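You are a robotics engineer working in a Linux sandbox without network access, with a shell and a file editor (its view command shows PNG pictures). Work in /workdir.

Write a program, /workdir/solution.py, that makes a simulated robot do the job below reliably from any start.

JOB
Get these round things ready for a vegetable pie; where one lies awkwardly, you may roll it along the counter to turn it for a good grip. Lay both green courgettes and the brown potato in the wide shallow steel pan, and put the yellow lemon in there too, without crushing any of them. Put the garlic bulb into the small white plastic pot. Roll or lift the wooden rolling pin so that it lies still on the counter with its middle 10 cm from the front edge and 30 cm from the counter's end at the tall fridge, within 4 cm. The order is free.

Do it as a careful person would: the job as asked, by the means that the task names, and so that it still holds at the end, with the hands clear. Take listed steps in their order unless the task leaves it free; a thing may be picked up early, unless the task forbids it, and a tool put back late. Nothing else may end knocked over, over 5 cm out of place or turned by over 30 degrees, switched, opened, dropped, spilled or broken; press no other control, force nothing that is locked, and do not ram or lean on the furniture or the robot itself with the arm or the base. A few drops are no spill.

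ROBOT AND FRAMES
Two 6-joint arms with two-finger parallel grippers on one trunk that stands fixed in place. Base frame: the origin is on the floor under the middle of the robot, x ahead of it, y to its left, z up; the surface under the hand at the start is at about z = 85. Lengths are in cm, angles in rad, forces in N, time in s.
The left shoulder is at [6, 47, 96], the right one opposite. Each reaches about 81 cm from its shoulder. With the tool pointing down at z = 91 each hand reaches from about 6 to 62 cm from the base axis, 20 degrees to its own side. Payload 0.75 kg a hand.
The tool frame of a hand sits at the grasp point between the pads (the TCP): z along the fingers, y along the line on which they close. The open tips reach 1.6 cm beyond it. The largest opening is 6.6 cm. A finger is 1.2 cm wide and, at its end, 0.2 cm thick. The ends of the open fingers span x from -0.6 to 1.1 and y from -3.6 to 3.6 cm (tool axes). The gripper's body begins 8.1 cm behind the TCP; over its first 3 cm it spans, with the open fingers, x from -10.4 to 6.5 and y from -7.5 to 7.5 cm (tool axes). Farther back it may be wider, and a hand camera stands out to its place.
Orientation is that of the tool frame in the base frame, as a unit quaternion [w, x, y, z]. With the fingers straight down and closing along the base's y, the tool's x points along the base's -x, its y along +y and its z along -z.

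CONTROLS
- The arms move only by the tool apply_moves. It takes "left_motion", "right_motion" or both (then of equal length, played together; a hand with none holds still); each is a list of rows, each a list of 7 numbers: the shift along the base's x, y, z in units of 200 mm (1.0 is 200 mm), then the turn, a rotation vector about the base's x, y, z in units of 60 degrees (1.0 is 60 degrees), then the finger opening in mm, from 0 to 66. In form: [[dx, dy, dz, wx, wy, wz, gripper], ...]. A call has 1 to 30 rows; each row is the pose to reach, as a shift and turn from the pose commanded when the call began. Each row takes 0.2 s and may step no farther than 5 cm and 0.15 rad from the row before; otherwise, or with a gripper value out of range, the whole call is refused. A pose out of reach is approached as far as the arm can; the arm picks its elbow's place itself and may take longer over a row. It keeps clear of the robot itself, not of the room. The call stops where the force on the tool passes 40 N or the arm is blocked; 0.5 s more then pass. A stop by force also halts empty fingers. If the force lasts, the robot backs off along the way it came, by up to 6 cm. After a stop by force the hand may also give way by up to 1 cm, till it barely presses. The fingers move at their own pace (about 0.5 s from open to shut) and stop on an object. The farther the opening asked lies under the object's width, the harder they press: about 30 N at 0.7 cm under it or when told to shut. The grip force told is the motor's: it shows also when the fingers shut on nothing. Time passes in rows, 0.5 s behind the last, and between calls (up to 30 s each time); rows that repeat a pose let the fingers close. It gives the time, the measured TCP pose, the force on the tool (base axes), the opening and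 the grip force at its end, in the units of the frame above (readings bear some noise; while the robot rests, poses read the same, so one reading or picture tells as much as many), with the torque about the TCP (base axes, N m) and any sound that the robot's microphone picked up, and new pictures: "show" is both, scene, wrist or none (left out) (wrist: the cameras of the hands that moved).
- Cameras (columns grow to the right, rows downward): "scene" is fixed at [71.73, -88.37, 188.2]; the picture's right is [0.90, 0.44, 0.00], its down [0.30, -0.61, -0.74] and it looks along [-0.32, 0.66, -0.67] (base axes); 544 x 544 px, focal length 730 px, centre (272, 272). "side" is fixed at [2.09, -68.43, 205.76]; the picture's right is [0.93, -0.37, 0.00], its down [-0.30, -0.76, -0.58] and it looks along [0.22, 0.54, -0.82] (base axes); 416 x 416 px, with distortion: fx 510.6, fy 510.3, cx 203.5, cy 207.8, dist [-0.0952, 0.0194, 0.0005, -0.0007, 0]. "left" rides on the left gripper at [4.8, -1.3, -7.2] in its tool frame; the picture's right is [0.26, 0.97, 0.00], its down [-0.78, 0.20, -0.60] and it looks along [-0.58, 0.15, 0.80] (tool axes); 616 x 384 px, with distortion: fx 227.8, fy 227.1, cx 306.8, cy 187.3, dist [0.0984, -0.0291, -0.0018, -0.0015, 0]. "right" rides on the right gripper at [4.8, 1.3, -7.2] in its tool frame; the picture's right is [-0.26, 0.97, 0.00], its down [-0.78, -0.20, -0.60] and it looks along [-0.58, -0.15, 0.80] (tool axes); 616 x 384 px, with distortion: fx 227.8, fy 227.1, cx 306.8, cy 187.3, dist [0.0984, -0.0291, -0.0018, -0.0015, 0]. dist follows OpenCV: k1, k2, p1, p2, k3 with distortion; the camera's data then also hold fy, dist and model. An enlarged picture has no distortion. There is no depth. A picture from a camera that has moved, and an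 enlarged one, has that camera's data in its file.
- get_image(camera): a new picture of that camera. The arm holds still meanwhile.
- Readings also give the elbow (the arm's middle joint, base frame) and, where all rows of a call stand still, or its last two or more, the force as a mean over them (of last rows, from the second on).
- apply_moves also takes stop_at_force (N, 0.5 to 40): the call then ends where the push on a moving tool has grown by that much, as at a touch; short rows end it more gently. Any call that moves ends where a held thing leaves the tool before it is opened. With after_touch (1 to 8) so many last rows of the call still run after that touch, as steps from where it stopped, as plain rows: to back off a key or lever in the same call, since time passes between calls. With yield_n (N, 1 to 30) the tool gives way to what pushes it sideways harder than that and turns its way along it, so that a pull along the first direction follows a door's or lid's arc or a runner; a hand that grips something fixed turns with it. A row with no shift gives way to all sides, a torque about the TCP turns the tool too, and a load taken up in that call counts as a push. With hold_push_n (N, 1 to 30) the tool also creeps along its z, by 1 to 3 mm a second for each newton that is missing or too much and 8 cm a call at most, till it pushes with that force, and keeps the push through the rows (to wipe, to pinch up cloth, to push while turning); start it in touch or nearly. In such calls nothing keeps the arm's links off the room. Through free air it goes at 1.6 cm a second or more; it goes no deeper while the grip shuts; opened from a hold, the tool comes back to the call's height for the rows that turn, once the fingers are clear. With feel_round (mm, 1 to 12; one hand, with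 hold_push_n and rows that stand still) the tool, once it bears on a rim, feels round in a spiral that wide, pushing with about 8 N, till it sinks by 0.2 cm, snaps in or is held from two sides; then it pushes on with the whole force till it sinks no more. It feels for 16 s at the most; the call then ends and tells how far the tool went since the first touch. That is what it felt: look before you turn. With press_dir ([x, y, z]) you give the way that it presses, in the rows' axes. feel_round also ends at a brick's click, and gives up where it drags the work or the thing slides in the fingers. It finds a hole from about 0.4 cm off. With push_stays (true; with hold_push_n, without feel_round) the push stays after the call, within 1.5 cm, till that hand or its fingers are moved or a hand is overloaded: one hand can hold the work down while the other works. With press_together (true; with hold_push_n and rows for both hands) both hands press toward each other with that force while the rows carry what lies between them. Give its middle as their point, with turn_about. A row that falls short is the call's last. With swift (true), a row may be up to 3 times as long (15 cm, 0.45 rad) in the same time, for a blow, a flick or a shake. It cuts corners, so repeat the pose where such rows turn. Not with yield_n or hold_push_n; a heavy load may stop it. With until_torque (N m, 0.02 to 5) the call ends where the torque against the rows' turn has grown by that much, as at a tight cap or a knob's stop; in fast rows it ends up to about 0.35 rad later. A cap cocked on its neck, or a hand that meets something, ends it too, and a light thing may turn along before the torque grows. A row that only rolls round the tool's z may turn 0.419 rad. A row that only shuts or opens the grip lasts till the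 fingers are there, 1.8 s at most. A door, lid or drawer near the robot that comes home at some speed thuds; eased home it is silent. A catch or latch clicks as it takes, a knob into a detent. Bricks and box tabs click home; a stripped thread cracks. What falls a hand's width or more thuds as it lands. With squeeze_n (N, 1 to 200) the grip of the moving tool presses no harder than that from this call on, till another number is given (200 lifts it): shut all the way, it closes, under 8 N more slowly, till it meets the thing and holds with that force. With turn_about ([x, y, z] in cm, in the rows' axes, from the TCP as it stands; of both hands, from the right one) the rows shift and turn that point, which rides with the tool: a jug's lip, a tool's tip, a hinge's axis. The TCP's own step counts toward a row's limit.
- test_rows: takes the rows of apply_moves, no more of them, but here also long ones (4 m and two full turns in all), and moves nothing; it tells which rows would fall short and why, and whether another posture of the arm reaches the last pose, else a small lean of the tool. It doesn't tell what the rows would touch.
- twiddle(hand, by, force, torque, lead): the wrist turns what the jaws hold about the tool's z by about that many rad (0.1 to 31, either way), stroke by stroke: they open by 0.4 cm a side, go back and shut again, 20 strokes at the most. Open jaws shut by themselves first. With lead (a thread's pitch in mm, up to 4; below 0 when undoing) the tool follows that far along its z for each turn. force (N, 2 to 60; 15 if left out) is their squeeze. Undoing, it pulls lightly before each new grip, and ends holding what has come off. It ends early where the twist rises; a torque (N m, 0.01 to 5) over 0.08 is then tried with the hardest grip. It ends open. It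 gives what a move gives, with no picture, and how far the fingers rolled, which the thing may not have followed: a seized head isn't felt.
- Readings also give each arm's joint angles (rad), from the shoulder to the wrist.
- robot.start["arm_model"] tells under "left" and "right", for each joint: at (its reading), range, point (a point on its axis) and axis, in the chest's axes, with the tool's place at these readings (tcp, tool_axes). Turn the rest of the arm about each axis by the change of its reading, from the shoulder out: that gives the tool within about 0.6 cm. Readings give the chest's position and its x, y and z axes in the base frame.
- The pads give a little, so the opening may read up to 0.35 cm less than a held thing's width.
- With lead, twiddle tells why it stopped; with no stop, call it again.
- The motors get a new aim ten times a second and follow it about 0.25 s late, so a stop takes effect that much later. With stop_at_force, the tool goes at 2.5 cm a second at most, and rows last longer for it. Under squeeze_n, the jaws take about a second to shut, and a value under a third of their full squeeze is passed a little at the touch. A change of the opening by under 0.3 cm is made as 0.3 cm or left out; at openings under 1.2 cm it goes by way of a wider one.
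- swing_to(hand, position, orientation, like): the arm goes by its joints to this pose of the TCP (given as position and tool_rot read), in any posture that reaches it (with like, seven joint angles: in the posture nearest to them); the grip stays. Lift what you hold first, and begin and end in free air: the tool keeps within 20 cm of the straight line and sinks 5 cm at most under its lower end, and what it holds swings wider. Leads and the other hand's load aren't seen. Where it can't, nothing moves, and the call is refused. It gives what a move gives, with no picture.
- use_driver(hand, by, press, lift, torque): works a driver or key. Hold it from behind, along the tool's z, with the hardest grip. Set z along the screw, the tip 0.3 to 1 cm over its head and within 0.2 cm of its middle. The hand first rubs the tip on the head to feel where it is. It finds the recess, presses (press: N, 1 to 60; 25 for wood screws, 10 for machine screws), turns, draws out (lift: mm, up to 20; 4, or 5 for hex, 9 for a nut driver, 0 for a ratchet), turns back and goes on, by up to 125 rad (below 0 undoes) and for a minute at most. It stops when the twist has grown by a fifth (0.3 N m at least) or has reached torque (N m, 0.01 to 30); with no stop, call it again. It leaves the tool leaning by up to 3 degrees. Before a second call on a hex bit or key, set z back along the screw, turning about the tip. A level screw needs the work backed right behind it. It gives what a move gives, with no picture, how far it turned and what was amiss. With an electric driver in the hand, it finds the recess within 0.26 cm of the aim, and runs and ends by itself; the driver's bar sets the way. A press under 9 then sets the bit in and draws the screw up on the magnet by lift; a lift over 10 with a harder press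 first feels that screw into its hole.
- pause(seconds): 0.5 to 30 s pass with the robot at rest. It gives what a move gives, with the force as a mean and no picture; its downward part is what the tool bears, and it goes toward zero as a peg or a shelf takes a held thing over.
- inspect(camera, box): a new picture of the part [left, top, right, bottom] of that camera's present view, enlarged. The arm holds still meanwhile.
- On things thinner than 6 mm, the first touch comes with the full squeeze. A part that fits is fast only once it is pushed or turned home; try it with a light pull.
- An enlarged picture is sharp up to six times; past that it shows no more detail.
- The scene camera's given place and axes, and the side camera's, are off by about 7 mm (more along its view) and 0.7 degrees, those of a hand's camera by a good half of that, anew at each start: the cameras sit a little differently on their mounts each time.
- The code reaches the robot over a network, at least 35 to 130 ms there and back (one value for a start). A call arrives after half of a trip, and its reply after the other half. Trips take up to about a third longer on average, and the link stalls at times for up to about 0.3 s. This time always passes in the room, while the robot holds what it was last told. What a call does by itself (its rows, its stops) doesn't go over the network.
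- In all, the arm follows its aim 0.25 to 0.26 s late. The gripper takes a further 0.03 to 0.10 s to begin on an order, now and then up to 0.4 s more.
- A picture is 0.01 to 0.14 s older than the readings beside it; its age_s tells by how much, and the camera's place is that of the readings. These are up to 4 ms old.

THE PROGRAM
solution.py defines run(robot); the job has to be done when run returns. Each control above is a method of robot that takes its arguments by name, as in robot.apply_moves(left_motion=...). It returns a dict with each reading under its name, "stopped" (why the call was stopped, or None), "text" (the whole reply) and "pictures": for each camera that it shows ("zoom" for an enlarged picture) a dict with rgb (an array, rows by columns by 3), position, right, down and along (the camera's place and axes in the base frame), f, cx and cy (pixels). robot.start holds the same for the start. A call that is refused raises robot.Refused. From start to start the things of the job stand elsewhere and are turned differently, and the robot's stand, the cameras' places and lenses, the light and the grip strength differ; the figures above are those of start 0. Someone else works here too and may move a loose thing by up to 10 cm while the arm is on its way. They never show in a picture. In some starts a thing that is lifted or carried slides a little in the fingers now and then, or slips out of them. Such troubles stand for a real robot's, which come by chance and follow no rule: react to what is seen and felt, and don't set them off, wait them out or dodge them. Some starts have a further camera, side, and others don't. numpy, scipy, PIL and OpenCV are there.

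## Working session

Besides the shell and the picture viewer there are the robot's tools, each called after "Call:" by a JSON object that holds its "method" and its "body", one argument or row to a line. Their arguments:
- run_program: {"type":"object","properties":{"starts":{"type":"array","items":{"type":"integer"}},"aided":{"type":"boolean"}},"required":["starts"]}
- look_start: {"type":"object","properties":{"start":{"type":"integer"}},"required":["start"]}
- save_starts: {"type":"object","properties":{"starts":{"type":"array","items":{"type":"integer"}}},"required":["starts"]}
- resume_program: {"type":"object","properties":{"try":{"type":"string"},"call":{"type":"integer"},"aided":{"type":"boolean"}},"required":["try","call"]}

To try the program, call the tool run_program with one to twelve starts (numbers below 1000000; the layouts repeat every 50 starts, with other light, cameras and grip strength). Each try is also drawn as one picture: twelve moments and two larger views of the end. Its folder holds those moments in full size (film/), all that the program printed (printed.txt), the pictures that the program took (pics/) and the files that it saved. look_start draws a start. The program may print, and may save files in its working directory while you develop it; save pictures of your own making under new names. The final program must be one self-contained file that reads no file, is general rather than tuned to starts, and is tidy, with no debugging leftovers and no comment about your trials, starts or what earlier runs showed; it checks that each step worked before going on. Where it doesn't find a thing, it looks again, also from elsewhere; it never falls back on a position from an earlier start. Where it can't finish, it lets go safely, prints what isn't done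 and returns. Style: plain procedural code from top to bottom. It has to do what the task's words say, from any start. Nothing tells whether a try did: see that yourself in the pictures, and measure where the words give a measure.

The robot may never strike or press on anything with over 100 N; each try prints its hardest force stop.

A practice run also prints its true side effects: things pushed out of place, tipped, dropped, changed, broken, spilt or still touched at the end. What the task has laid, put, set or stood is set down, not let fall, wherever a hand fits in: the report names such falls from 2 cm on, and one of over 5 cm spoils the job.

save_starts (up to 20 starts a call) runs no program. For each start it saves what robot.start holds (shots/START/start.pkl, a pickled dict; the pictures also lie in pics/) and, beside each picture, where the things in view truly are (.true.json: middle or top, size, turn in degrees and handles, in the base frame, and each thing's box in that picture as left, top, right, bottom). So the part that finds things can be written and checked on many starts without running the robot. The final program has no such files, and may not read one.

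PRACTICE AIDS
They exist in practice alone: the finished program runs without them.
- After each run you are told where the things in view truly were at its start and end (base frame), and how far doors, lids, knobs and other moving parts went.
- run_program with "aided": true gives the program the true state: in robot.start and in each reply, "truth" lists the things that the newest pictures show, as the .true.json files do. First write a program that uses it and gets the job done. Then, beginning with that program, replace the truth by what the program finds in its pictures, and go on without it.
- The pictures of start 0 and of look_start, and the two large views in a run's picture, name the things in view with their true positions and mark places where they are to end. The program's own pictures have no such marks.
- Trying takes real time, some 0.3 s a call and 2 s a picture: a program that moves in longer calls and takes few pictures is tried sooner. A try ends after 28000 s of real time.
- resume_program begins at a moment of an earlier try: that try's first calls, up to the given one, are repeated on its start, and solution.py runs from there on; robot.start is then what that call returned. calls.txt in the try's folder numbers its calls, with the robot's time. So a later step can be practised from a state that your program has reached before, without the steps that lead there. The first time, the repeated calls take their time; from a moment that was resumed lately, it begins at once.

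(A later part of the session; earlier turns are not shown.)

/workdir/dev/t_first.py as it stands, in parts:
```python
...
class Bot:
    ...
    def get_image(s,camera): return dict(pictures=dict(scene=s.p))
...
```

```bash
cd /workdir; sed -n 900,1465p solution.py
```

```text
                                                show=show if first + 22 >= len(poses) else "none")
        except job.robot.Refused:
            return False
        if job.reading["stopped"] or "out of reach" in job.reading["text"]:
            job.aim[hand] = hand_pose(job, hand)
            return False
        job.aim[hand] = part[-1]
    return True


def travel(job, hand, pose, step=4.0, show="none"):
    """Moves a hand through free air to a pose, with further tries if it is stopped."""
    for slower in (1, 0.6, 0.4):
        if play(job, hand, arch(hand, job.aim[hand])[::-1] + arch(hand, pose) + [pose], slower * step, show):
            return True
        if job.opening[hand] == 0 and job.reading[hand + "_opening"] < 2:
            break
    return False


def creep(job, hand, pose, step=1.0, show="none"):
    """Moves a hand a short way to a pose, making up for how far it now lies off its command."""
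    miss = pose - hand_pose(job, hand)
    return play(job, hand, [job.aim[hand] + np.r_[miss[:3], wrap(miss[3:])]], step, show)


def come_down(job, hand, pose, raised):
    """Comes down to a pose in short steps, till it is there or bears on something. Gives the height that is left.

    raised(hand, pose, rise) is the way down."""
    stops = pushes = 0
    for _ in range(10):
        left = hand_pose(job, hand)[2] - pose[2]
        rise = max([0] + [rise for rise in (7, 4.5, 2.7, 1.2) if rise < left - 0.5])
        stops += not creep(job, hand, raised(hand, pose, rise))
        pushes += rise == 0
        left = hand_pose(job, hand)[2] - pose[2]
        bears = job.reading[hand + "_contact_force"][2] > TOUCH and left > rise + 0.3
        if left < 0.4 * max(pushes, 1) or stops > 1 or bears:
            break
    return left


def rise_to(job, hand, height, show="none"):
    """Takes a hand up to a height, unless it is there already."""
    for _ in range(3):
        aim = job.aim[hand]
        if aim[2] > height - 0.5 or play(job, hand, [lifted(hand, aim, height - aim[2])], 1.5, show):
            return True
    return False


def set_fingers(job, hand, opening, **options):
    job.opening[hand] = float(np.clip(opening, 0, WIDEST))
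    rows = [[0] * 6 + [10 * job.opening[hand]]] * 3
    job.reading = job.robot.apply_moves(**{hand + "_motion": rows}, show="none", **options)


def park(job, hand):
    """Takes an empty hand up and back, out of the way of the other hand and the scene camera. True once it is."""
    side = np.sign(SHOULDERS[hand][1])
    rest = np.array([7, 26 * side, 112, -side * np.pi / 2, 0, 0])
    for _ in range(3):
        if np.linalg.norm(hand_pose(job, hand)[:3] - rest[:3]) < 5:
            return True
        if rise_to(job, hand, CLEAR):
            job.opening[hand] = WIDEST
            travel(job, hand, rest)
        job.aim[hand] = hand_pose(job, hand)
    return False


# ---------------------------------------------------------------- looking

def zoom(job, middle, half):
    """An enlarged scene picture of what lies within half of a point."""
    scene = job.robot.start["pictures"]["scene"]
    size = np.array(scene["rgb"].shape[1::-1])
    reach = min(half * scene["f"] / ((middle - scene["position"]) @ scene["along"]), size.min() / 2 - 1)
    centre = np.clip(project(scene, middle), reach, size - reach)
    box = np.r_[centre - reach, centre + reach].astype(int).tolist()
    return job.robot.inspect(camera="scene", box=box)["pictures"]["zoom"]


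def calibrate(job):
    """Finds how the cameras sit on their mounts, from where they show the fingertips."""
    eye, sightings = job.robot.start["pictures"]["scene"]["position"], []
    for hand in HANDS:
        side, readings, seen = np.sign(SHOULDERS[hand][1]), [job.robot.start], 0
        for x, y in ((44, 22), (36, 8), (34, 28), (50, 32)):
            place = np.array([x, side * y, CLEAR + 2])
            bearing = azimuth(hand, place)
            yaw = bearing + np.clip(wrap(np.arctan2(place[1] - eye[1], x - eye[0]) - bearing), -1.9, 1.9)
            if seen == 2 or not travel(job, hand, np.r_[place, yaw, 0, 0], show="wrist"):
                continue
            readings.append(job.reading)
            first = zoom(job, place, 11)
            set_fingers(job, hand, 0)
            shut, second = job.reading, zoom(job, place, 11)
            set_fingers(job, hand, WIDEST)
            pixel = fingertip_pixel(hand, readings[-1], shut, first, second)
            if pixel is not None:
                sightings.append((second, fingertips(shut, hand), pixel))
                seen += 1
        job.mount[hand] = mount_error(readings, hand)
        park(job, hand)
    job.scene_error = scene_error(sightings)


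def scene_view(job):
    return make_view(adjusted(job.robot.get_image(camera="scene")["pictures"]["scene"], *job.scene_error))


def hand_view(job, hand):
    """The view of a hand's camera in the last reply, or a new one."""
    picture = job.reading["pictures"].get(hand) or job.robot.get_image(camera=hand)["pictures"][hand]
    picture = adjusted(picture, tool_rotation(job.reading, hand).apply(job.mount[hand]))
    return make_view(picture, painted(picture, finger_shape(job.reading, hand, 7, 0.12)))


def views_from_above(job, hands):
    """Takes the hands over the counter in turn, and yields their views."""
    for hand in hands:
        side = np.sign(SHOULDERS[hand][1])
        for x, y in ((24, 42), (44, 42), (44, 18), (24, 14)):
            place = np.array([x, side * y, TOP + 20])
            if travel(job, hand, np.r_[place, azimuth(hand, place) / 2, 0, -0.1], show="wrist"):
                yield hand_view(job, hand)
        park(job, hand)


def fits_of(job, name, view):
    """The (score, spot) fits of a thing on the free parts of the counter; if it was seen before, near there."""
    kind, last = KIND_OF[name], job.things.get(name)
    front, end = np.median(job.fronts or [(15, 0)], 0)[0], np.median(job.ends or [70])
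    box = np.array([front + 0.5, front + 55, -65, end]) + (kind == "pan") * np.array([10, 0, 0, -12])
    if last is not None:
        box = np.clip(last[[0, 0, 1, 1]] + [-14, 14, -14, 14], box[[0, 0, 2, 2]], box[[1, 1, 3, 3]])
    known = others_than(name, job.things)
    fits = sightings(view, kind, box, dict(known).get("pan"), known, [] if last is None else [last])
    solids = [thing for thing in known if thing[0] not in VESSELS and kind not in VESSELS]
    return [(score, spot) for score, spot in fits if all(gap_between(kind, spot, *solid) > -2.2 for solid in solids)]


def best_fit(job, name, view, doubted=()):
    """The score and the spot of a thing's best fit. Its last spot counts for more, doubted spots for less."""
    last = job.things.get(name)
    fits = [(score + 0.12 * (last is not None and apart(spot, last) < 2.5)
             - 0.15 * sum(apart(spot, other) < 2.5 for other in doubted), spot)
            for score, spot in fits_of(job, name, view)]
    return max(fits, key=lambda fit: fit[0], default=(0, None))


def agreement(spot, fits):
    """The score that another camera's fits of the pan give to a spot."""
    return max((score * np.exp(-(apart(spot, other) / 5) ** 2 - (wrap(spot[3] - other[3], np.pi) / 0.3) ** 2)
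                for score, other in fits), default=0)


def locate_pan(job, view):
    """Finds the pan by the scene camera and the hands' cameras together, as each may see only part of it."""
    job.things.pop("pan", None)
    from_scene, from_hands = fits_of(job, "pan", view), []
    middle = from_scene[0][1] if from_scene and from_scene[0][0] > KINDS["pan"]["sure"] else np.array([55.0, 0])
    for hand in HANDS:
        bearing = azimuth(hand, middle)
        pose = np.r_[middle[:2] - 22 * heading(bearing)[:2], TOP + 23, bearing, 0, -0.5]
        if travel(job, hand, within(hand, pose, 55), show="wrist"):
            from_hands.append(fits_of(job, "pan", hand_view(job, hand)))
        park(job, hand)
    proposed = [spot for fits in from_hands for _, spot in fits[:2]]
    from_scene += [fit_outline(view, "pan", colour_mask(view, "pan"), spot, None) for spot in proposed]
    fits = [(score + sum(agreement(spot, fits) for fits in from_hands), spot)
            for score, spot in from_scene + [(0.2, spot) for spot in proposed]]
    score, spot = max(fits, key=lambda fit: fit[0], default=(0, None))
    if score > 0.3 * (1 + len(from_hands)):
        job.things["pan"] = spot
        job.not_at["pan"] = [other for score, other in from_scene if score > 0.45 and apart(other, spot) > 3]


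def search(job, name, score, spot):
    """Looks by the hands' cameras for a thing of which the scene camera has at best a doubtful fit."""
    for view in views_from_above(job, HANDS[::-1] if name == "lemon" else HANDS):
        score, spot = max((score, spot), best_fit(job, name, view, job.not_at[name]), key=lambda fit: fit[0])
        if score > 0.75:
            break
    for hand in HANDS:
        park(job, hand)
    if score > KINDS[KIND_OF[name]]["sure"] - 0.12:
        job.things[name] = spot


def note_edges(job, view, end_too=True):
    """Measures the counter's edges once more. Its corner, whose yaw points into it, goes by all measures."""
    known = others_than(None, job.things)
    line = find_front(view, known) if known else None
    job.fronts += [] if line is None else [line]
    if job.fronts and end_too:
        front, yaw = np.median(job.fronts, 0)
        end = find_end(view, known, front, yaw)
        job.ends += [] if end is None else [end]
        if job.ends:
            job.corner = np.r_[front * heading(yaw) + np.median(job.ends) * heading(yaw + np.pi / 2) + TOP * UP, yaw]


def survey(job):
    """Brings the things' spots up to date, with the hands out of the way.

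    What a hand's camera checks anyway, on taking it and setting it down, keeps its spot if it does not show well."""
    view = scene_view(job)
    for name in job.lost:
        job.things.pop(name, None)
    job.lost.clear()
    in_pot = "garlic" in job.things and is_done("garlic", job.things, job.corner)
    for name in NAMES:
        if name == "garlic" and in_pot and "pot" in job.things:
            job.things[name][:2] = job.things["pot"][:2]
            continue
        (score, spot), last = best_fit(job, name, view, job.not_at[name]), job.things.get(name)
        sure = score > KINDS[KIND_OF[name]]["sure"]
        stayed = sure and last is not None and apart(spot, last) < 2.5
        if name == "pan" and not stayed:
            locate_pan(job, view)
        elif sure:
            job.things[name] = np.r_[spot[:3], last[3]] if stayed and name in ("potato", "lemon") else spot
        elif (last is None or name in ("rolling pin", "pot")) and job.searches[name] < 3:
            job.searches[name] += 1
            job.things.pop(name, None)
            search(job, name, score, spot)
        if name in ("pan", "lemon") and job.corner is None:
            # The edges tell what comes next from the floor and the fridge, which look much like it.
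            note_edges(job, view, end_too=name == "lemon")
    note_edges(job, view)
    if job.corner is None:
        for view in views_from_above(job, ["left"]):
            note_edges(job, view)


def look_closely(job, name, hand):
    """Corrects a thing's spot by a hand's camera. False if it is not seen.

    That camera sees only one end of a long thing, so it cannot tell well how far along its length it lies."""
    score, spot = best_fit(job, name, hand_view(job, hand))
    if score < KINDS[KIND_OF[name]]["sure"] - 0.1:
        return False
    if KIND_OF[name] in LONG:
        spot[:3] -= (spot - job.things[name])[:3] @ heading(spot[3]) * heading(spot[3])
    job.things[name] = spot
    return True


def droop(job, kind, hand):
    """The angle by which the forward end of a held courgette has swung down, by the hand's camera; 0 if hardly."""
    if kind != "courgette":
        return 0
    view, pose = hand_view(job, hand), hand_pose(job, hand)
    mask, spots, scores = colour_mask(view, kind), grid(np.arange(-4, 5, 2), [-0.3, 0.3], [-0.9, -0.3, 0.3], [0]), {}
    for angle in np.radians(np.arange(-90, 91, 5)):
        axes = Rotation.from_euler("ZXY", [pose[3], pose[4], angle]).as_matrix()
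        points, normals, _ = outline(kind, spots, (view["position"] - pose[:3]) @ axes, 90)
        inner, outer = (project(view, pose[:3] + (points + side * normals) @ axes.T) for side in (-0.3, 0.3))
        seen = sample(view["free"], inner) * sample(view["free"], outer)
        contrast = (seen * (sample(mask, inner) - sample(mask, outer))).sum(1) / (seen.sum(1) + 6)
        scores[angle] = contrast.max() + 0.04 * (abs(angle) < 0.3)
    angle = max(scores, key=scores.get)
    return angle if abs(angle) > 0.5 else 0


def has_moved(job, name, spot, leeway):
    """Whether the scene camera shows that a thing has left the spot; if so, it notes the new one."""
    score, seen = best_fit(job, name, scene_view(job), job.not_at[name])
    moved = score > KINDS[KIND_OF[name]]["sure"] and apart(seen, spot) > leeway
    if moved:
        job.things[name] = seen
    return moved


# ---------------------------------------------------------------- taking and setting down

def is_holding(job, hand, kind):
    return job.opening[hand] == 0 and job.reading[hand + "_opening"] > 2 * KINDS[kind]["radius"] - 1.5


def pitch_of(pose):
    return np.abs(PITCHES - pose[5]).argmin()


def pose_on(kind, spot, like, opening, offset=None):
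    """The pose that holds a thing at the spot, with the tilt of a planned pose."""
    angles = like[3:] + [0 if kind == "garlic" else wrap(spot[3] - like[3], np.pi), 0, 0]
    return holding_poses(kind, spot[None], angles[None], opening, offset)[0][0]


def roomy_opening(pose, width, others):
    """The widest opening of the fingers round a thing at which they stay clear of the others."""
    for opening in np.linspace(WIDEST, min(width + 1, WIDEST), 4):
        if crowding(pose[:3] + pose_rotation(pose).apply(hand_points(opening))[None], 0, others)[0] < 0.5:
            break
    return opening


def doubt(job, name):
    """Has the next survey look for a thing afresh, and prefer other spots to its present one."""
    job.not_at[name].append(job.things[name])
    job.lost.add(name)


def is_in_place(job, name, hand, expected):
    """Whether a hand's camera shows a thing about where it was expected.

    Glare can hide it from there, so a spot that was doubted once and then found again is left to the grip."""
    if look_closely(job, name, hand):
        near = apart(job.things[name], expected) < 3.5 + 2 * job.failures[name, hand]
        job.not_at[name] += [] if near else 2 * [expected]
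        return near
    if any(apart(expected, spot) < 2.5 for spot in job.not_at[name]):
        return True
    doubt(job, name)
    return False


def take(job, name, hand, grasp):
    """Comes down on a thing, checking on the way where it is, and grips it. True if it is held."""
    kind, others, expected = KIND_OF[name], others_than(name, job.things), job.things[name]
    if not (travel(job, hand, backed_off(hand, grasp, 12.5), show="wrist") and is_in_place(job, name, hand, expected)):
        return False
    if kind != "garlic" and abs(wrap(job.things[name][3] - expected[3], np.pi)) > 0.2:
        planned = picks(kind, expected, hand, others)[0][pitch_of(grasp)]
        costs, poses = picks(kind, np.r_[expected[:3], job.things[name][3]], hand, others)
        cost, grasp = costs[pitch_of(grasp)], poses[pitch_of(grasp)]
        if cost > planned + 2 + 2 * job.failures[name, hand] or not travel(job, hand, backed_off(hand, grasp, 12.5)):
            return False
    job.opening[hand] = roomy_opening(grasp, 2 * KINDS[kind]["radius"], others)
    grasp = pose_on(kind, job.things[name], grasp, job.opening[hand])
    if not creep(job, hand, backed_off(hand, grasp, 4.5), 2, "wrist"):
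        return False
    if kind in LONG and has_moved(job, name, expected, 2.5 + 2 * job.failures[name, hand]):
        return False
    if not is_in_place(job, name, hand, job.things[name]):
        return False
    if come_down(job, hand, pose_on(kind, job.things[name], grasp, job.opening[hand]), backed_off) > 1:
        return False
    opening = job.opening[hand]
    set_fingers(job, hand, 0, squeeze_n=KINDS[kind]["squeeze"])
    if is_holding(job, hand, kind):
        return True
    set_fingers(job, hand, opening)
    doubt(job, name)
    return False


def carrying_height(job, name, hand, end, offset):
    """The least of a few heights at which the hand and what it holds pass over all else on the way to end."""
    start = hand_pose(job, hand)
    for height in (TOP + 8, TOP + 11, CLEAR, CLEAR + 2):
        poses = swing(hand, lifted(hand, start, height - start[2]), lifted(hand, end, height - end[2]), 2)
        axes = pose_rotation(poses).as_matrix()
        middles, radii = beads(KIND_OF[name], np.c_[poses[:, :3] + axes @ offset, poses[:, 3]])
        fingers = poses[:, None, :3] + hand_points(6) @ axes.transpose(0, 2, 1)
        points, radii = np.hstack([middles, fingers]), np.r_[radii, np.zeros(fingers.shape[1])]
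        if all((clearance(kind, spot, points) - radii).min() > 4 for kind, spot in others_than(name, job.things)):
            break
    return height


def carry(job, name, hand, end, offset, raised=lifted):
    """Lifts the held thing and brings it over a pose. False if it is lost or droops, or the arm is stopped."""
    kind, height = KIND_OF[name], carrying_height(job, name, hand, end, offset)
    goal = height + 1
    for _ in range(3):
        if not (rise_to(job, hand, goal) and is_holding(job, hand, kind)):
            return False
        sag = height - 1.5 - hand_pose(job, hand)[2]
        goal = job.aim[hand][2] + sag
    if droop(job, kind, hand) or not travel(job, hand, raised(hand, end, height - end[2]), 2.5):
        return False
    return is_holding(job, hand, kind) and not droop(job, kind, hand)


def withdraw(job, hand):
    """Takes the opened fingers straight up from a thing."""
    pose = hand_pose(job, hand)
    for rise in (1.2, 2.8):
        creep(job, hand, lifted(hand, pose, rise))
    rise_to(job, hand, pose[2] + 8, "wrist")


def let_go(job, name, hand, spot):
    """Lets go of a thing at a spot, and looks where it has come to lie."""
    width = job.reading[hand + "_opening"]
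    set_fingers(job, hand, roomy_opening(hand_pose(job, hand), width, others_than(name, job.things)))
    withdraw(job, hand)
    job.things[name] = spot.copy()
    if not look_closely(job, name, hand):
        job.lost.add(name)


def set_down(job, name, hand, release, spot, offset):
    """Brings the held thing to a spot and lets go there. True if that went as planned."""
    release = pose_on(KIND_OF[name], spot, release, job.reading[hand + "_opening"] + 1, offset)
    if not carry(job, name, hand, release, offset):
        return False
    if has_moved(job, "pan", job.things["pan"], 2.5):
        job.lost.add("pan")
        return False
    if come_down(job, hand, release, lifted) > 2:
        job.blocked.append(spot)
        job.lost.add("pan")
        return False
    if not is_holding(job, hand, KIND_OF[name]):
        return False
    let_go(job, name, hand, spot)
    return True


def put_in_pot(job, hand, release, offset):
    """Lowers the held garlic into the pot as far as the fingers go, and lets go. True if that went as planned."""
    for _ in range(3):
        expected = job.things["pot"]
        if not carry(job, "garlic", hand, release, offset, backed_off):
            return False
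        if not (look_closely(job, "pot", hand) or has_moved(job, "pot", expected, 2.5)):
            return False
        if apart(job.things["pot"], expected) < 2.5:
            break
        costs, poses = pot_placings(job.things["pot"])[hand]
        if costs.min() >= NEVER:
            return False
        release = poses[0, 0]
    width = job.reading[hand + "_opening"]
    release = pose_in_pot(job.things["pot"], release[3:], width)
    if come_down(job, hand, release, lifted) > 1.2:
        return False
    for rise in (0.6, 1.2, 1.8, 2.4):
        set_fingers(job, hand, width + 0.7)
        if job.reading[hand + "_opening"] > job.opening[hand] - 0.1:
            break
        # The fingers press on the pot's wall and would take the pot along.
        set_fingers(job, hand, 0)
        creep(job, hand, lifted(hand, release, rise))
    else:
        return False
    withdraw(job, hand)
    job.things["garlic"] = np.r_[job.things["pot"][:2], TOP + KINDS["garlic"]["height"], 0]
    score, beside_pot = best_fit(job, "garlic", hand_view(job, hand))
    if score > 0.8:
        job.things["garlic"] = beside_pot
    return is_done("garlic", job.things, job.corner)


def lay_back(job, name, hand, grasp):
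    """Lays a drooping thing where it was taken: its low end first, then drawing the hand away from that end."""
    rise_to(job, hand, TOP + 22)
    angle = droop(job, KIND_OF[name], hand)
    low_end = np.sign(angle) * heading(grasp[3])
    over_end = np.r_[grasp[:3] + 11 * (1 - np.cos(angle)) * low_end, grasp[3:]]
    travel(job, hand, lifted(hand, over_end, 19), 2.5)
    come_down(job, hand, over_end, lifted)
    job.aim[hand] = top = hand_pose(job, hand)
    shares = [np.array([np.sin(turn), np.sin(turn), 1 - np.cos(turn)]) for turn in (0.4, 0.8, 1.2)]
    play(job, hand, [np.r_[top[:3] + share * (grasp - top)[:3], grasp[3:]] for share in shares], 1.5)
    come_down(job, hand, grasp, lifted)
    let_go(job, name, hand, job.things[name])
    job.balance[name] = np.r_[1.5 * low_end, 0]


def set_aside(job, name, hand, grasp, offset):
    """Puts the held thing down on a free spot of the counter, or failing that right under the hand."""
    kind = KIND_OF[name]
    spots = np.vstack([job.things[name], counter_spots(kind, job.corner, job.things["pan"])])
    costs, poses = placings(kind, spots, others_than(name, job.things))[hand]
    costs = costs + repitching(kind)[pitch_of(grasp)] + 0.1 * np.linalg.norm(spots - spots[0], axis=1)[:, None]
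    best, pitch = np.unravel_index(costs.argmin(), costs.shape)
    if set_down(job, name, hand, poses[best, pitch], spots[best], offset) or not is_holding(job, hand, kind):
        return
    if droop(job, kind, hand):
        lay_back(job, name, hand, grasp)
    else:
        pose = hand_pose(job, hand)
        come_down(job, hand, np.r_[pose[:2], grasp[2], pose[3:]], lifted)
        let_go(job, name, hand, np.r_[pose[:2], spots[0, 2], pose[3]])


def do_transfer(job, name, hand, grasp, release, spot, cost):
    """Takes a thing to a spot; where that fails with the thing in hand, it is set aside. True if it got there."""
    job.fallen[name] -= 1
    if cost >= NEVER:
        doubt(job, name)
        return False
    job.things[name] = job.things[name] + job.balance.pop(name, 0)
    if not take(job, name, hand, grasp):
        return False
    job.not_at[name].clear()
    job.lost.discard(name)
    grasp = hand_pose(job, hand)
    offset = pose_rotation(grasp).inv().apply(job.things[name][:3] - grasp[:3]) * [1, 0, 1]
    if name == "garlic" and apart(spot, job.things["pot"]) < 1:
        placed = put_in_pot(job, hand, release, offset)
    else:
        placed = set_down(job, name, hand, release, spot, offset)
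    if is_holding(job, hand, KIND_OF[name]):
        set_aside(job, name, hand, grasp, offset)
    job.fallen[name] = 0
    if job.opening[hand] == 0:
        job.lost.add(name)
        job.fallen[name] = 2
    return placed


# ---------------------------------------------------------------- the job

def workable(job):
    """The things that have been found, have a place to go to and have not been given up."""
    if "pan" not in job.things or job.corner is None:
        return []
    return [name for name in MOVABLE if name in job.things and (name != "garlic" or "pot" in job.things)
            and job.tries[name] < 9]


def finished(job):
    """The workable things that are in place. What has slipped into its place gets two tries to be laid there."""
    return [name for name in workable(job)
            if is_done(name, job.things, job.corner) and (job.fallen[name] <= 0 or name == "garlic")]


def run(robot):
    job = SimpleNamespace(
        robot=robot, reading=robot.start,
        aim={}, opening=dict.fromkeys(HANDS, WIDEST),   # what each hand was last told
        mount={}, scene_error=None,                     # how the cameras sit
        things={}, lost=set(),                          # the spots, and the things to look for afresh
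        not_at={name: [] for name in NAMES},            # spots that are in doubt
        fronts=[], ends=[], corner=None,                # the counter's edges
        blocked=[],                                     # spots at which a hand could not come down
        balance={},                                     # shifts of the next grasp toward an end that drooped
        fallen=Counter(),                               # tries left to lay again what has slipped
        searches=Counter(), tries=Counter(), failures=Counter())
    job.aim = {hand: hand_pose(job, hand) for hand in HANDS}
    if not all([park(job, hand) for hand in HANDS[::-1]]):
        print("Nothing is done: an arm does not move.")
        return
    calibrate(job)
    survey(job)

    settled = False
    for _ in range(40):
        step = next_transfer(workable(job), finished(job), job.things, job.corner, job.failures, job.blocked)
        if step is None and settled:
            break
        settled = step is None
        if settled:
            job.reading = robot.pause(seconds=3)
        else:
            job.tries[step["name"]] += 1
            job.failures[step["name"], step["hand"]] += not do_transfer(job, **step)
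            if not park(job, step["hand"]):
                print("The", step["hand"], "arm is stuck.")
                break
        survey(job)

    missing = [name for name in NAMES if name not in job.things] + ["counter's corner"] * (job.corner is None)
    undone = [name for name in MOVABLE if name in missing or "pan" in missing or job.corner is None
              or not is_done(name, job.things, job.corner)]
    if missing:
        print("Not found:", ", ".join(missing))
    print("Not in place: " + ", ".join(undone) if undone else "All is in place.")
```

```bash
cd /workdir/runs/026_start22; export OMP_NUM_THREADS=1; python3 - <<'E'
import cv2, numpy as np
n=['170_scene','173_scene','183_scene','194_right','198_scene','201_scene']
ims=[]
for k in n:
    im=cv2.imread(f'pics/{k}.png')
    h,w=im.shape[:2]
    s=520/max(h,w)
    im=cv2.resize(im,None,fx=s,fy=s)
    c=np.zeros((520,520,3),np.uint8); c[:im.shape[0],:im.shape[1]]=im
    cv2.putText(c,k,(5,20),0,0.7,(0,255,255),2)
    ims.append(c)
cv2.imwrite('/tmp/m22.png',np.vstack([np.hstack(ims[:3]),np.hstack(ims[3:])]))
E
```

```text
(no output)
```

View /tmp/m22.png

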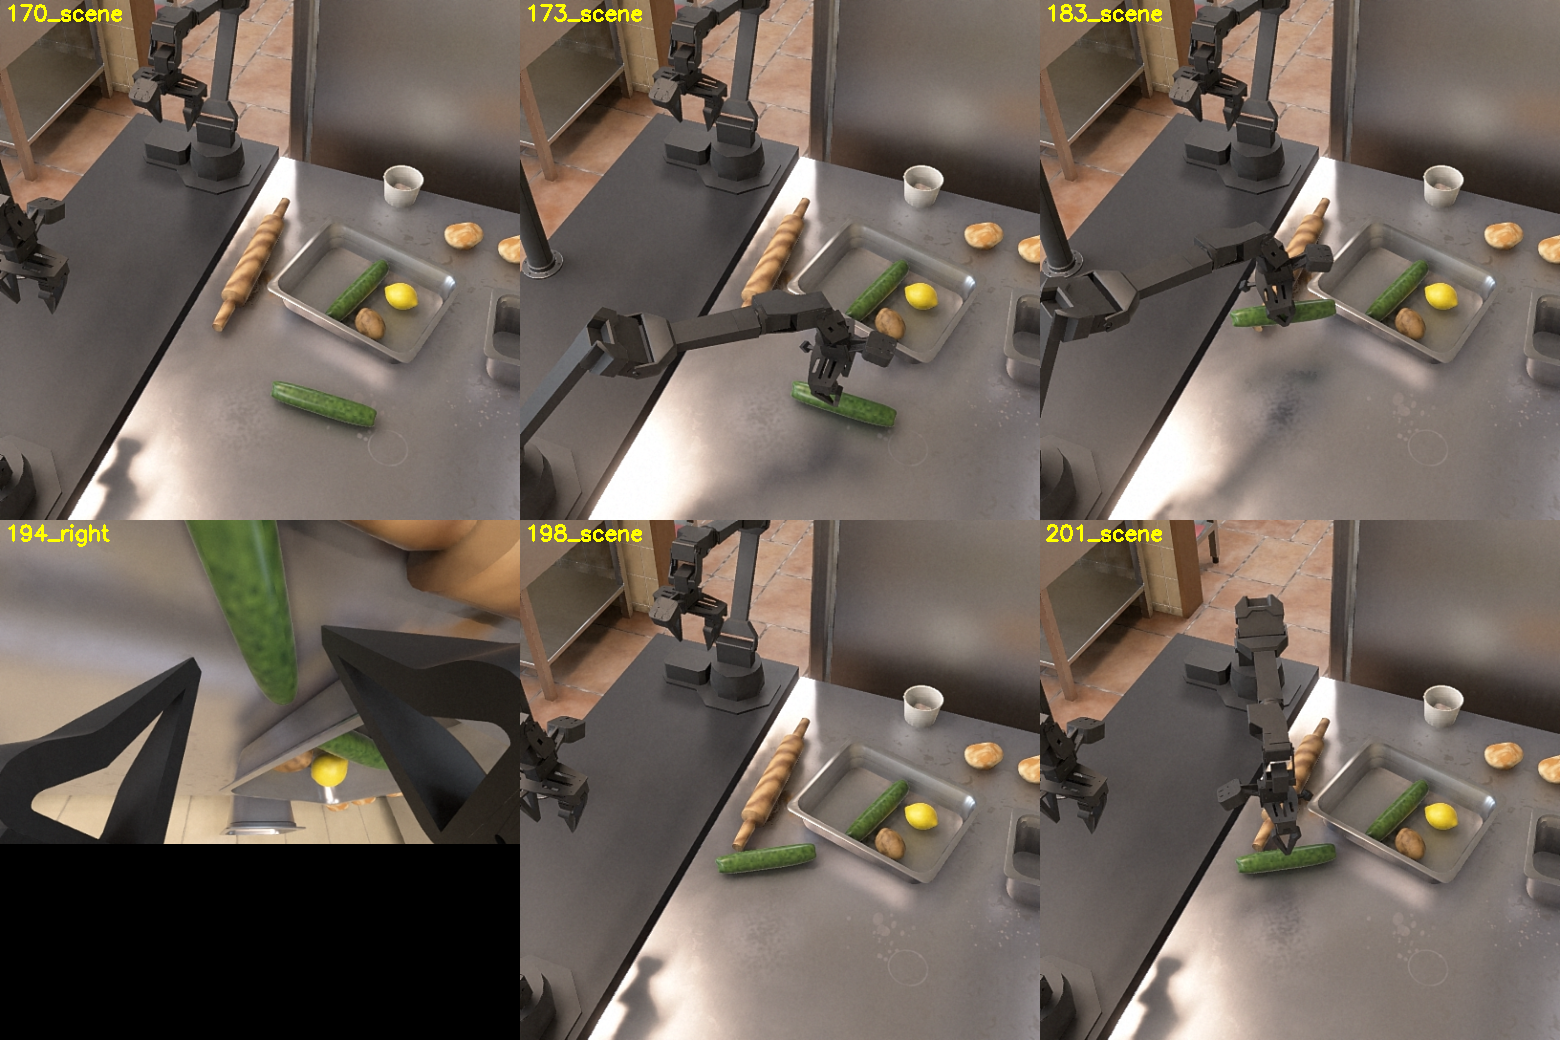

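```bash
cd /workdir/runs/026_start22; export OMP_NUM_THREADS=1; python3 - <<'E'
import cv2, numpy as np
n=['199_left','200_left','208_left','210_left','211_scene','226_scene']
ims=[]
for k in n:
    im=cv2.imread(f'pics/{k}.png')
    h,w=im.shape[:2]
    s=560/max(h,w)
    im=cv2.resize(im,None,fx=s,fy=s)
    c=np.zeros((560,560,3),np.uint8); c[:im.shape[0],:im.shape[1]]=im
    cv2.putText(c,k,(5,20),0,0.7,(0,255,255),2)
    ims.append(c)
cv2.imwrite('/tmp/m22.png',np.vstack([np.hstack(ims[:3])[:360],np.hstack(ims[3:])]))
E
cat pics/200_left.json | head -c 900; echo; cat pics/208_left.json | head -c 600
```

```text
{"position": [35.88, 2.4, 99.35], "right": [0.7644, -0.6207, 0.1742], "down": [-0.5728, -0.53, 0.6253], "along": [-0.2958, -0.5777, -0.7608], "f": 227.8, "cx": 306.8, "cy": 187.3, "fy": 227.1, "dist": [0.0984, -0.0291, -0.0018, -0.0015, 0], "model": "radial", "age_s": 0.032}
{"position": [34.86, 3.91, 105.64], "right": [0.7685, -0.6292, 0.1163], "down": [-0.5539, -0.5631, 0.6133], "along": [-0.3204, -0.5358, -0.7813], "f": 227.8, "cx": 306.8, "cy": 187.3, "fy": 227.1, "dist": [0.0984, -0.0291, -0.0018, -0.0015, 0], "model": "radial", "age_s": 0.03}
```

View /tmp/m22.png

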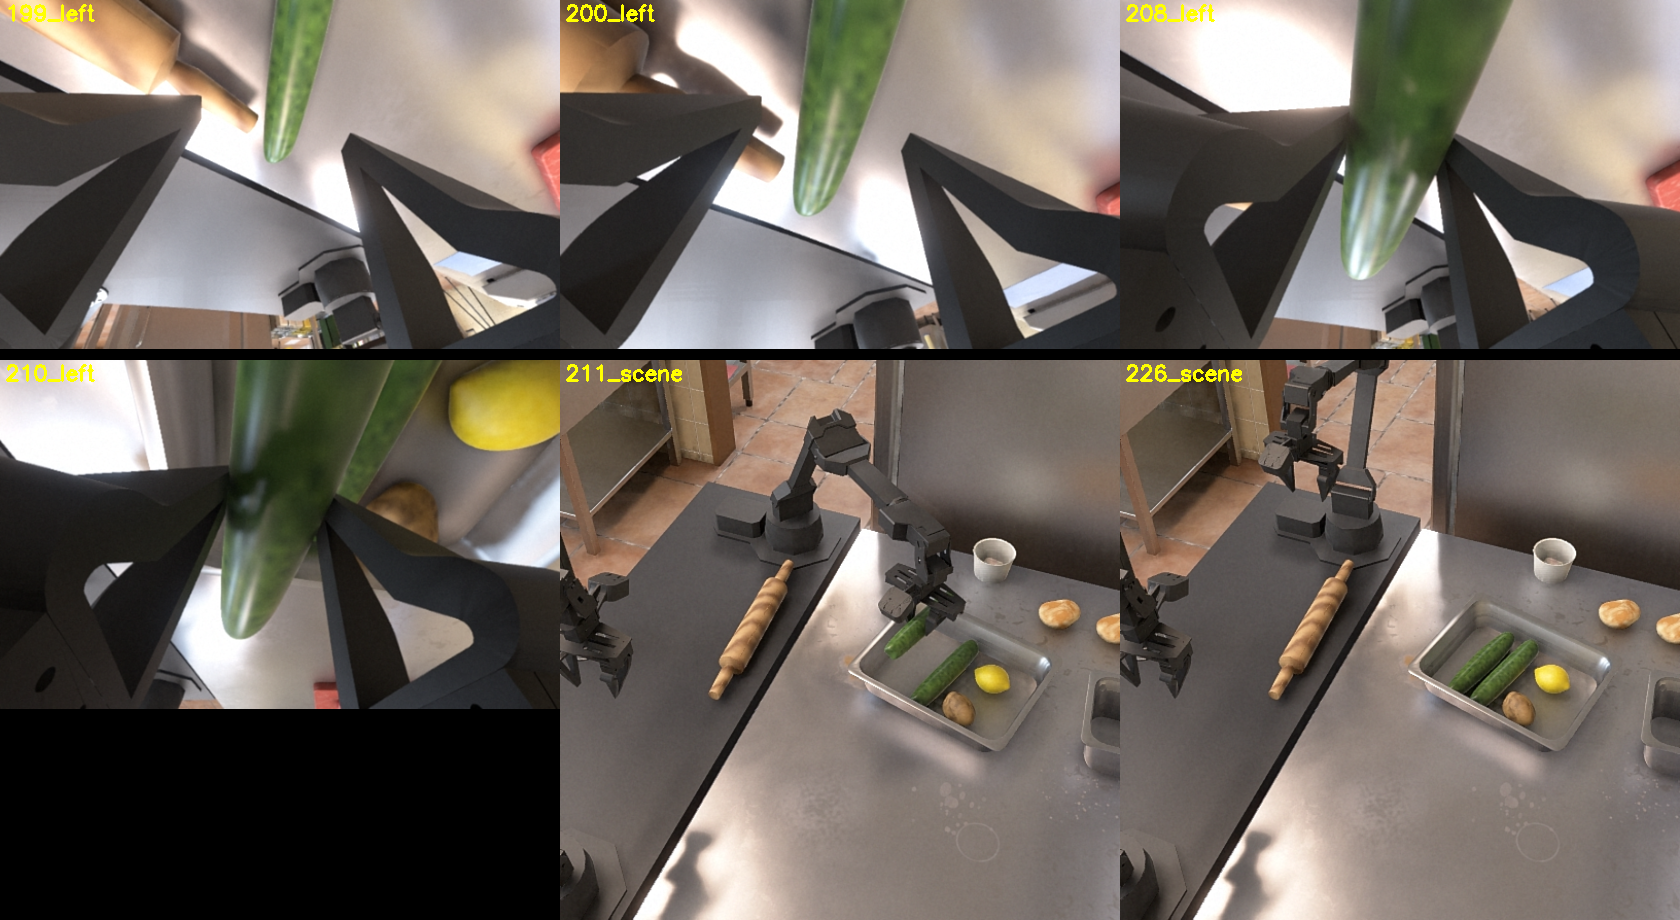

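```bash
cd /workdir; cat > solution.py <<'E'
import numpy as np
def run(robot):
    r = robot.start
    print(r["text"][:900])
    for t in r.get("truth", []):
        print(str(t)[:200])
    p = robot.get_image(camera="left")
    p = robot.get_image(camera="scene")
    for t in p.get("truth", []):
        print(str(t)[:200])
    robot.pause(seconds=3)
E
```

```text
(no output)
```

Call:
{"method": "resume_program", "body": {
  "try": "026_start22",
  "call": 175,
  "aided": true
}}

```text
start 22: the program ran to its end; ended at 325 s after 3 calls; force stops 0; side effects: courgette is still touched; picture: runs/027_start22/film.png
truly, at the start (base frame, cm): courgette middle [52.6, -12.0, 87.1], turned 2.0 degrees; wide steel pan middle [53.0, 15.5, 88.2], turned -14.0 degrees; courgette middle [45.6, 41.8, 87.1], turned -178.0 degrees; unpeeled potato middle [28.2, 47.8, 87.4], turned 71.0 degrees; garlic middle [41.6, 48.6, 87.1], turned -16.0 degrees; deli pot middle [52.5, 50.3, 88.1], turned 88.0 degrees; lemon middle [34.5, -22.6, 87.6], turned -25.0 degrees; rolling pin middle [28.0, 16.6, 87.6], turned -90.0 degrees; cooled counter top top [61.0, -40.0, 85.0], turned -90.0 degrees; mince portion middle [56.0, -48.0, 88.9], turned -174.0 degrees; mince portion middle [56.0, -58.0, 88.9], turned 67.0 degrees; mince portion middle [56.0, -68.0, 88.9], turned 56.0 degrees; prep board middle [61.0, -58.0, 85.9], turned -88.0 degrees; mince portion middle [66.0, -48.0, 88.9], turned 175.0 degrees
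truly, at the end (base frame, cm): courgette middle [34.1, -3.3, 87.1], turned 32.0 degrees; wide steel pan middle [53.0, 15.5, 88.2], turned -14.0 degrees; courgette middle [51.3, 15.9, 87.5], turned 71.0 degrees; unpeeled potato middle [56.5, 8.4, 87.8], turned -38.0 degrees; garlic middle [52.9, 49.7, 87.4], turned -51.0 degrees; deli pot middle [52.2, 50.3, 88.1], turned 87.0 degrees; lemon middle [60.0, 17.4, 88.0], turned 157.0 degrees; rolling pin middle [28.0, 16.6, 87.6], turned -90.0 degrees; cooled counter top top [61.0, -40.0, 85.0], turned -90.0 degrees; top cold drawer middle [39.9, 25.0, 63.2], slid to 0.0 (shut 0.0, open 46.0)
truly, parts that move: top cold drawer slides from 0 (shut) to 460 (open) mm: 0 at the start, 0 to 0 on the way, 0 at the end
': 'wide steel pan', 'centre': [53.0, 15.5, 88.2], 'size': [32.5, 26.5, 6.5], 'yaw': -14.0, 'tilt': 0, 'foot_top_z': [85.0, 91.5]}
{'name': 'courgette', 'centre': [51.3, 15.9, 87.5], 'size': [20.0, 4.2, 4.1], 'yaw': 71.0, 'tilt': 0, 'foot_top_z': [85.4, 89.5]}
{'name': 'unpeeled potato', 'centre': [56.5, 8.4, 87.8], 'size': [7.5, 5.8, 4.8], 'yaw': -38.0, 'tilt': 0, 'foot_top_z': [85.4, 90.2]}
{'name': 'garlic', 'centre': [52.9, 49.7, 87.4], 'size': [4.8, 5.0, 4.5], 'yaw': -51.0, 'tilt': 35, 'foot_top_z': [84.1, 90.7]}
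{'name': 'deli pot', 'centre': [52.2, 50.3, 88.1], 'size': [9.2, 8.8, 6.1], 'yaw': 87.0, 'tilt': 0, 'foot_top_z': [85.0, 91.1]}
{'name': 'lemon', 'centre': [60.0, 17.4, 88.0], 'size': [7.9, 5.6, 5.4], 'yaw': 157.0, 'tilt': 22, 'foot_top_z': [84.0, 92.0]}
{'name': 'rolling pin', 'centre': [28.0, 16.6, 87.6], 'size': [40.0, 5.2, 5.2], 'yaw': -90.0, 'tilt': 0, 'foot_top_z': [85.0, 90.2]}
{'name': 'cooled counter top', 'top': [61.0, -40.0, 85.0], 'size': [184.0, 78.0], 'yaw': -90.0}
{'name': 'top cold drawer', 'centre': [39.9, 25.0, 63.2], 'handles': [[18.6, 25.0, 71.2]], 'moves': 'slides', 'axis': [-1.0, 0.0, 0.0], 'now': 0.0, 'shut_open': [0.0, 46.0]}
{'name': 'courgette', 'centre': [34.1, -3.3, 87.1], 'size': [20.0, 4.2, 4.1], 'yaw': 32.0, 'tilt': 1, 'foot_top_z': [85.0, 89.2]}
{'name': 'wide steel pan', 'centre': [53.0, 15.5, 88.2], 'size': [32.5, 26.5, 6.5], 'yaw': -14.0, 'tilt': 0, 'foot_top_z': [85.0, 91.5]}
{'name': 'courgette', 'centre': [51.3, 15.9, 87.5], 'size': [20.0, 4.2, 4.1], 'yaw': 71.0, 'tilt': 0, 'foot_top_z': [85.4, 89.5]}
{'name': 'unpeeled potato', 'centre': [56.5, 8.4, 87.8], 'size': [7.5, 5.8, 4.8], 'yaw': -38.0, 'tilt': 0, 'foot_top_z': [85.4, 90.2]}
{'name': 'garlic', 'centre': [52.9, 49.7, 87.4], 'size': [4.8, 5.0, 4.5], 'yaw': -51.0, 'tilt': 35, 'foot_top_z': [84.1, 90.7]}
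{'name': 'deli pot', 'centre': [52.2, 50.3, 88.1], 'size': [9.2, 8.8, 6.1], 'yaw': 87.0, 'tilt': 0, 'foot_top_z': [85.0, 91.1]}
{'name': 'lemon', 'centre': [60.0, 17.4, 88.0], 'size': [7.9, 5.6, 5.4], 'yaw': 157.0, 'tilt': 22, 'foot_top_z': [84.0, 92.0]}
{'name': 'rolling pin', 'centre': [28.0, 16.6, 87.6], 'size': [40.0, 5.2, 5.2], 'yaw': -90.0, 'tilt': 0, 'foot_top_z': [85.0, 90.2]}
{'name': 'cooled counter top', 'top': [61.0, -40.0, 85.0], 'size': [184.0, 78.0], 'yaw': -90.0}
{'name': 'top cold drawer', 'centre': [39.9, 25.0, 63.2], 'handles': [[18.6, 25.0, 71.2]], 'moves': 'slides', 'axis': [-1.0, 0.0, 0.0], 'now': 0.0, 'shut_open': [0.0, 46.0]}
```

```bash
cd /workdir; cat > solution.py <<'E'
import numpy as np
def run(robot):
    print(robot.start["text"][:330])
    robot.pause(seconds=3)
E
head -c 500 runs/027_start22/printed.txt
```

```text
time: 321.5
left_position: [33.66, -3.41, 87.39]
left_tool_rot: [0.083, 0.949, 0.304, 0.026]
left_contact_force: [3.9, -7.6, 9.0]
left_mean force: [1.46, -3.5, 5.44]
left_torque: [0.36, 0.06, 0.03]
left_opening: 3.62
left_finger_force: 15.7
left_joint angles: [1.075, 0.752, 0.0, 1.047, -0.023, 1.169, -1.44]
left_elbow: [17.81, 25.11, 113.82]
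right_position: [6.82, -26.26, 111.87]
right_tool_rot: [0.002, 0.707, -0.707, 0.003]
right_contact_force: [0.9, 5.7, 1.9]
right_mean force: [0.89, 5.52, 2.0
```

Call:
{"method": "resume_program", "body": {
  "try": "026_start22",
  "call": 176
}}

```text
start 22: the program ran to its end; ended at 328 s after 1 calls; force stops 0; side effects: courgette is still touched; rolling pin is still touched; picture: runs/028_start22/film.png
truly, at the start (base frame, cm): courgette middle [52.6, -12.0, 87.1], turned 2.0 degrees; wide steel pan middle [53.0, 15.5, 88.2], turned -14.0 degrees; courgette middle [45.6, 41.8, 87.1], turned -178.0 degrees; unpeeled potato middle [28.2, 47.8, 87.4], turned 71.0 degrees; garlic middle [41.6, 48.6, 87.1], turned -16.0 degrees; deli pot middle [52.5, 50.3, 88.1], turned 88.0 degrees; lemon middle [34.5, -22.6, 87.6], turned -25.0 degrees; rolling pin middle [28.0, 16.6, 87.6], turned -90.0 degrees; cooled counter top top [61.0, -40.0, 85.0], turned -90.0 degrees; mince portion middle [56.0, -48.0, 88.9], turned -174.0 degrees; mince portion middle [56.0, -58.0, 88.9], turned 67.0 degrees; mince portion middle [56.0, -68.0, 88.9], turned 56.0 degrees; prep board middle [61.0, -58.0, 85.9], turned -88.0 degrees; mince portion middle [66.0, -48.0, 88.9], turned 175.0 degrees
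truly, at the end (base frame, cm): courgette middle [32.8, -0.9, 97.7], turned 32.0 degrees; wide steel pan middle [53.0, 15.5, 88.2], turned -14.0 degrees; courgette middle [51.3, 15.9, 87.5], turned 71.0 degrees; unpeeled potato middle [56.5, 8.4, 87.8], turned -38.0 degrees; garlic middle [52.9, 49.7, 87.4], turned -51.0 degrees; deli pot middle [52.2, 50.3, 88.1], turned 87.0 degrees; lemon middle [60.0, 17.4, 88.0], turned 157.0 degrees; rolling pin middle [10.5, 16.2, 85.8], turned -87.0 degrees; cooled counter top top [61.0, -40.0, 85.0], turned -90.0 degrees; top cold drawer middle [39.9, 25.0, 63.2], slid to 0.0 (shut 0.0, open 46.0)
truly, parts that move: top cold drawer slides from 0 (shut) to 460 (open) mm: 0 at the start, 0 to 0 on the way, 0 at the end
time: 324.5
left_position: [32.33, -0.89, 97.8]
left_tool_rot: [0.057, 0.95, 0.306, 0.02]
left_contact_force: [0.9, -1.2, -9.1]
left_torque: [-0.24, -0.19, 0.06]
left_opening: 3.62
left_finger_force: 15.0
left_joint angles: [1.075, 0.621, 0.0, 0.925, -0.021, 1.477, -1.443]
left_elbow: [16.6, 27.41, 116.9]
right_position: [6.82,
```

```bash
cd /workdir; cp dev/final_v1.py solution.py; ls dev; cat dev/build.sh; ls shots | tr '\n' ' '
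```

```text
a.jpg
b.jpg
build.sh
c.jpg
cal.pkl
cal2.pkl
common.py
data.py
ed.py
explore2.py
final_v1.py
len.pkl
m1.jpg
m2.jpg
mk_scenes.py
mont.py
old_find.txt
p_0_head.py
p_1_camera.py
p_2_find.py
p_3_plan.py
p_4_move.py
p_5_look.py
p_6_act.py
pnp.py
scenes.pkl
sol.py
t_above.py
t_cal.py
t_cal2.py
t_col.py
t_corner.py
t_droop.py
t_early.py
t_end.py
t_end2.py
t_find.py
t_first.py
t_fits.py
t_gap.py
t_hand.py
t_len.py
t_log.py
t_moved.py
t_notes.py
t_open.py
t_pan.py
t_plan.py
t_scene.py
t_search.py
t_show.py
t_slip.py
t_start.py
t_survey.py
t_tau.py
t_tilt.py
tail_fric.py
tail_log.py
tail_pan.py
tail_stress.py
tail_tilt.py
tail_truth.py
tips.py
#!/bin/bash
# usage: build.sh [tail]  -> solution.py (with optional dev tail) and dev/sol.py (importable)
cd /workdir; cat dev/p_*.py > dev/sol.py; cat dev/sol.py $1 > solution.py
0 1 10 11 12 13 14 15 150 151 152 153 154 155 156 157 158 159 16 160 161 162 163 164 165 166 167 168 169 17 18 19 2 200 201 202 203 204 205 206 207 208 209 210 211 212 213 214 215 216 217 218 219 250 251 252 253 254 255 256 257 258 259 260 261 262 263 264 265 266 267 268 269 3 4 5 6 7 8 9 
```

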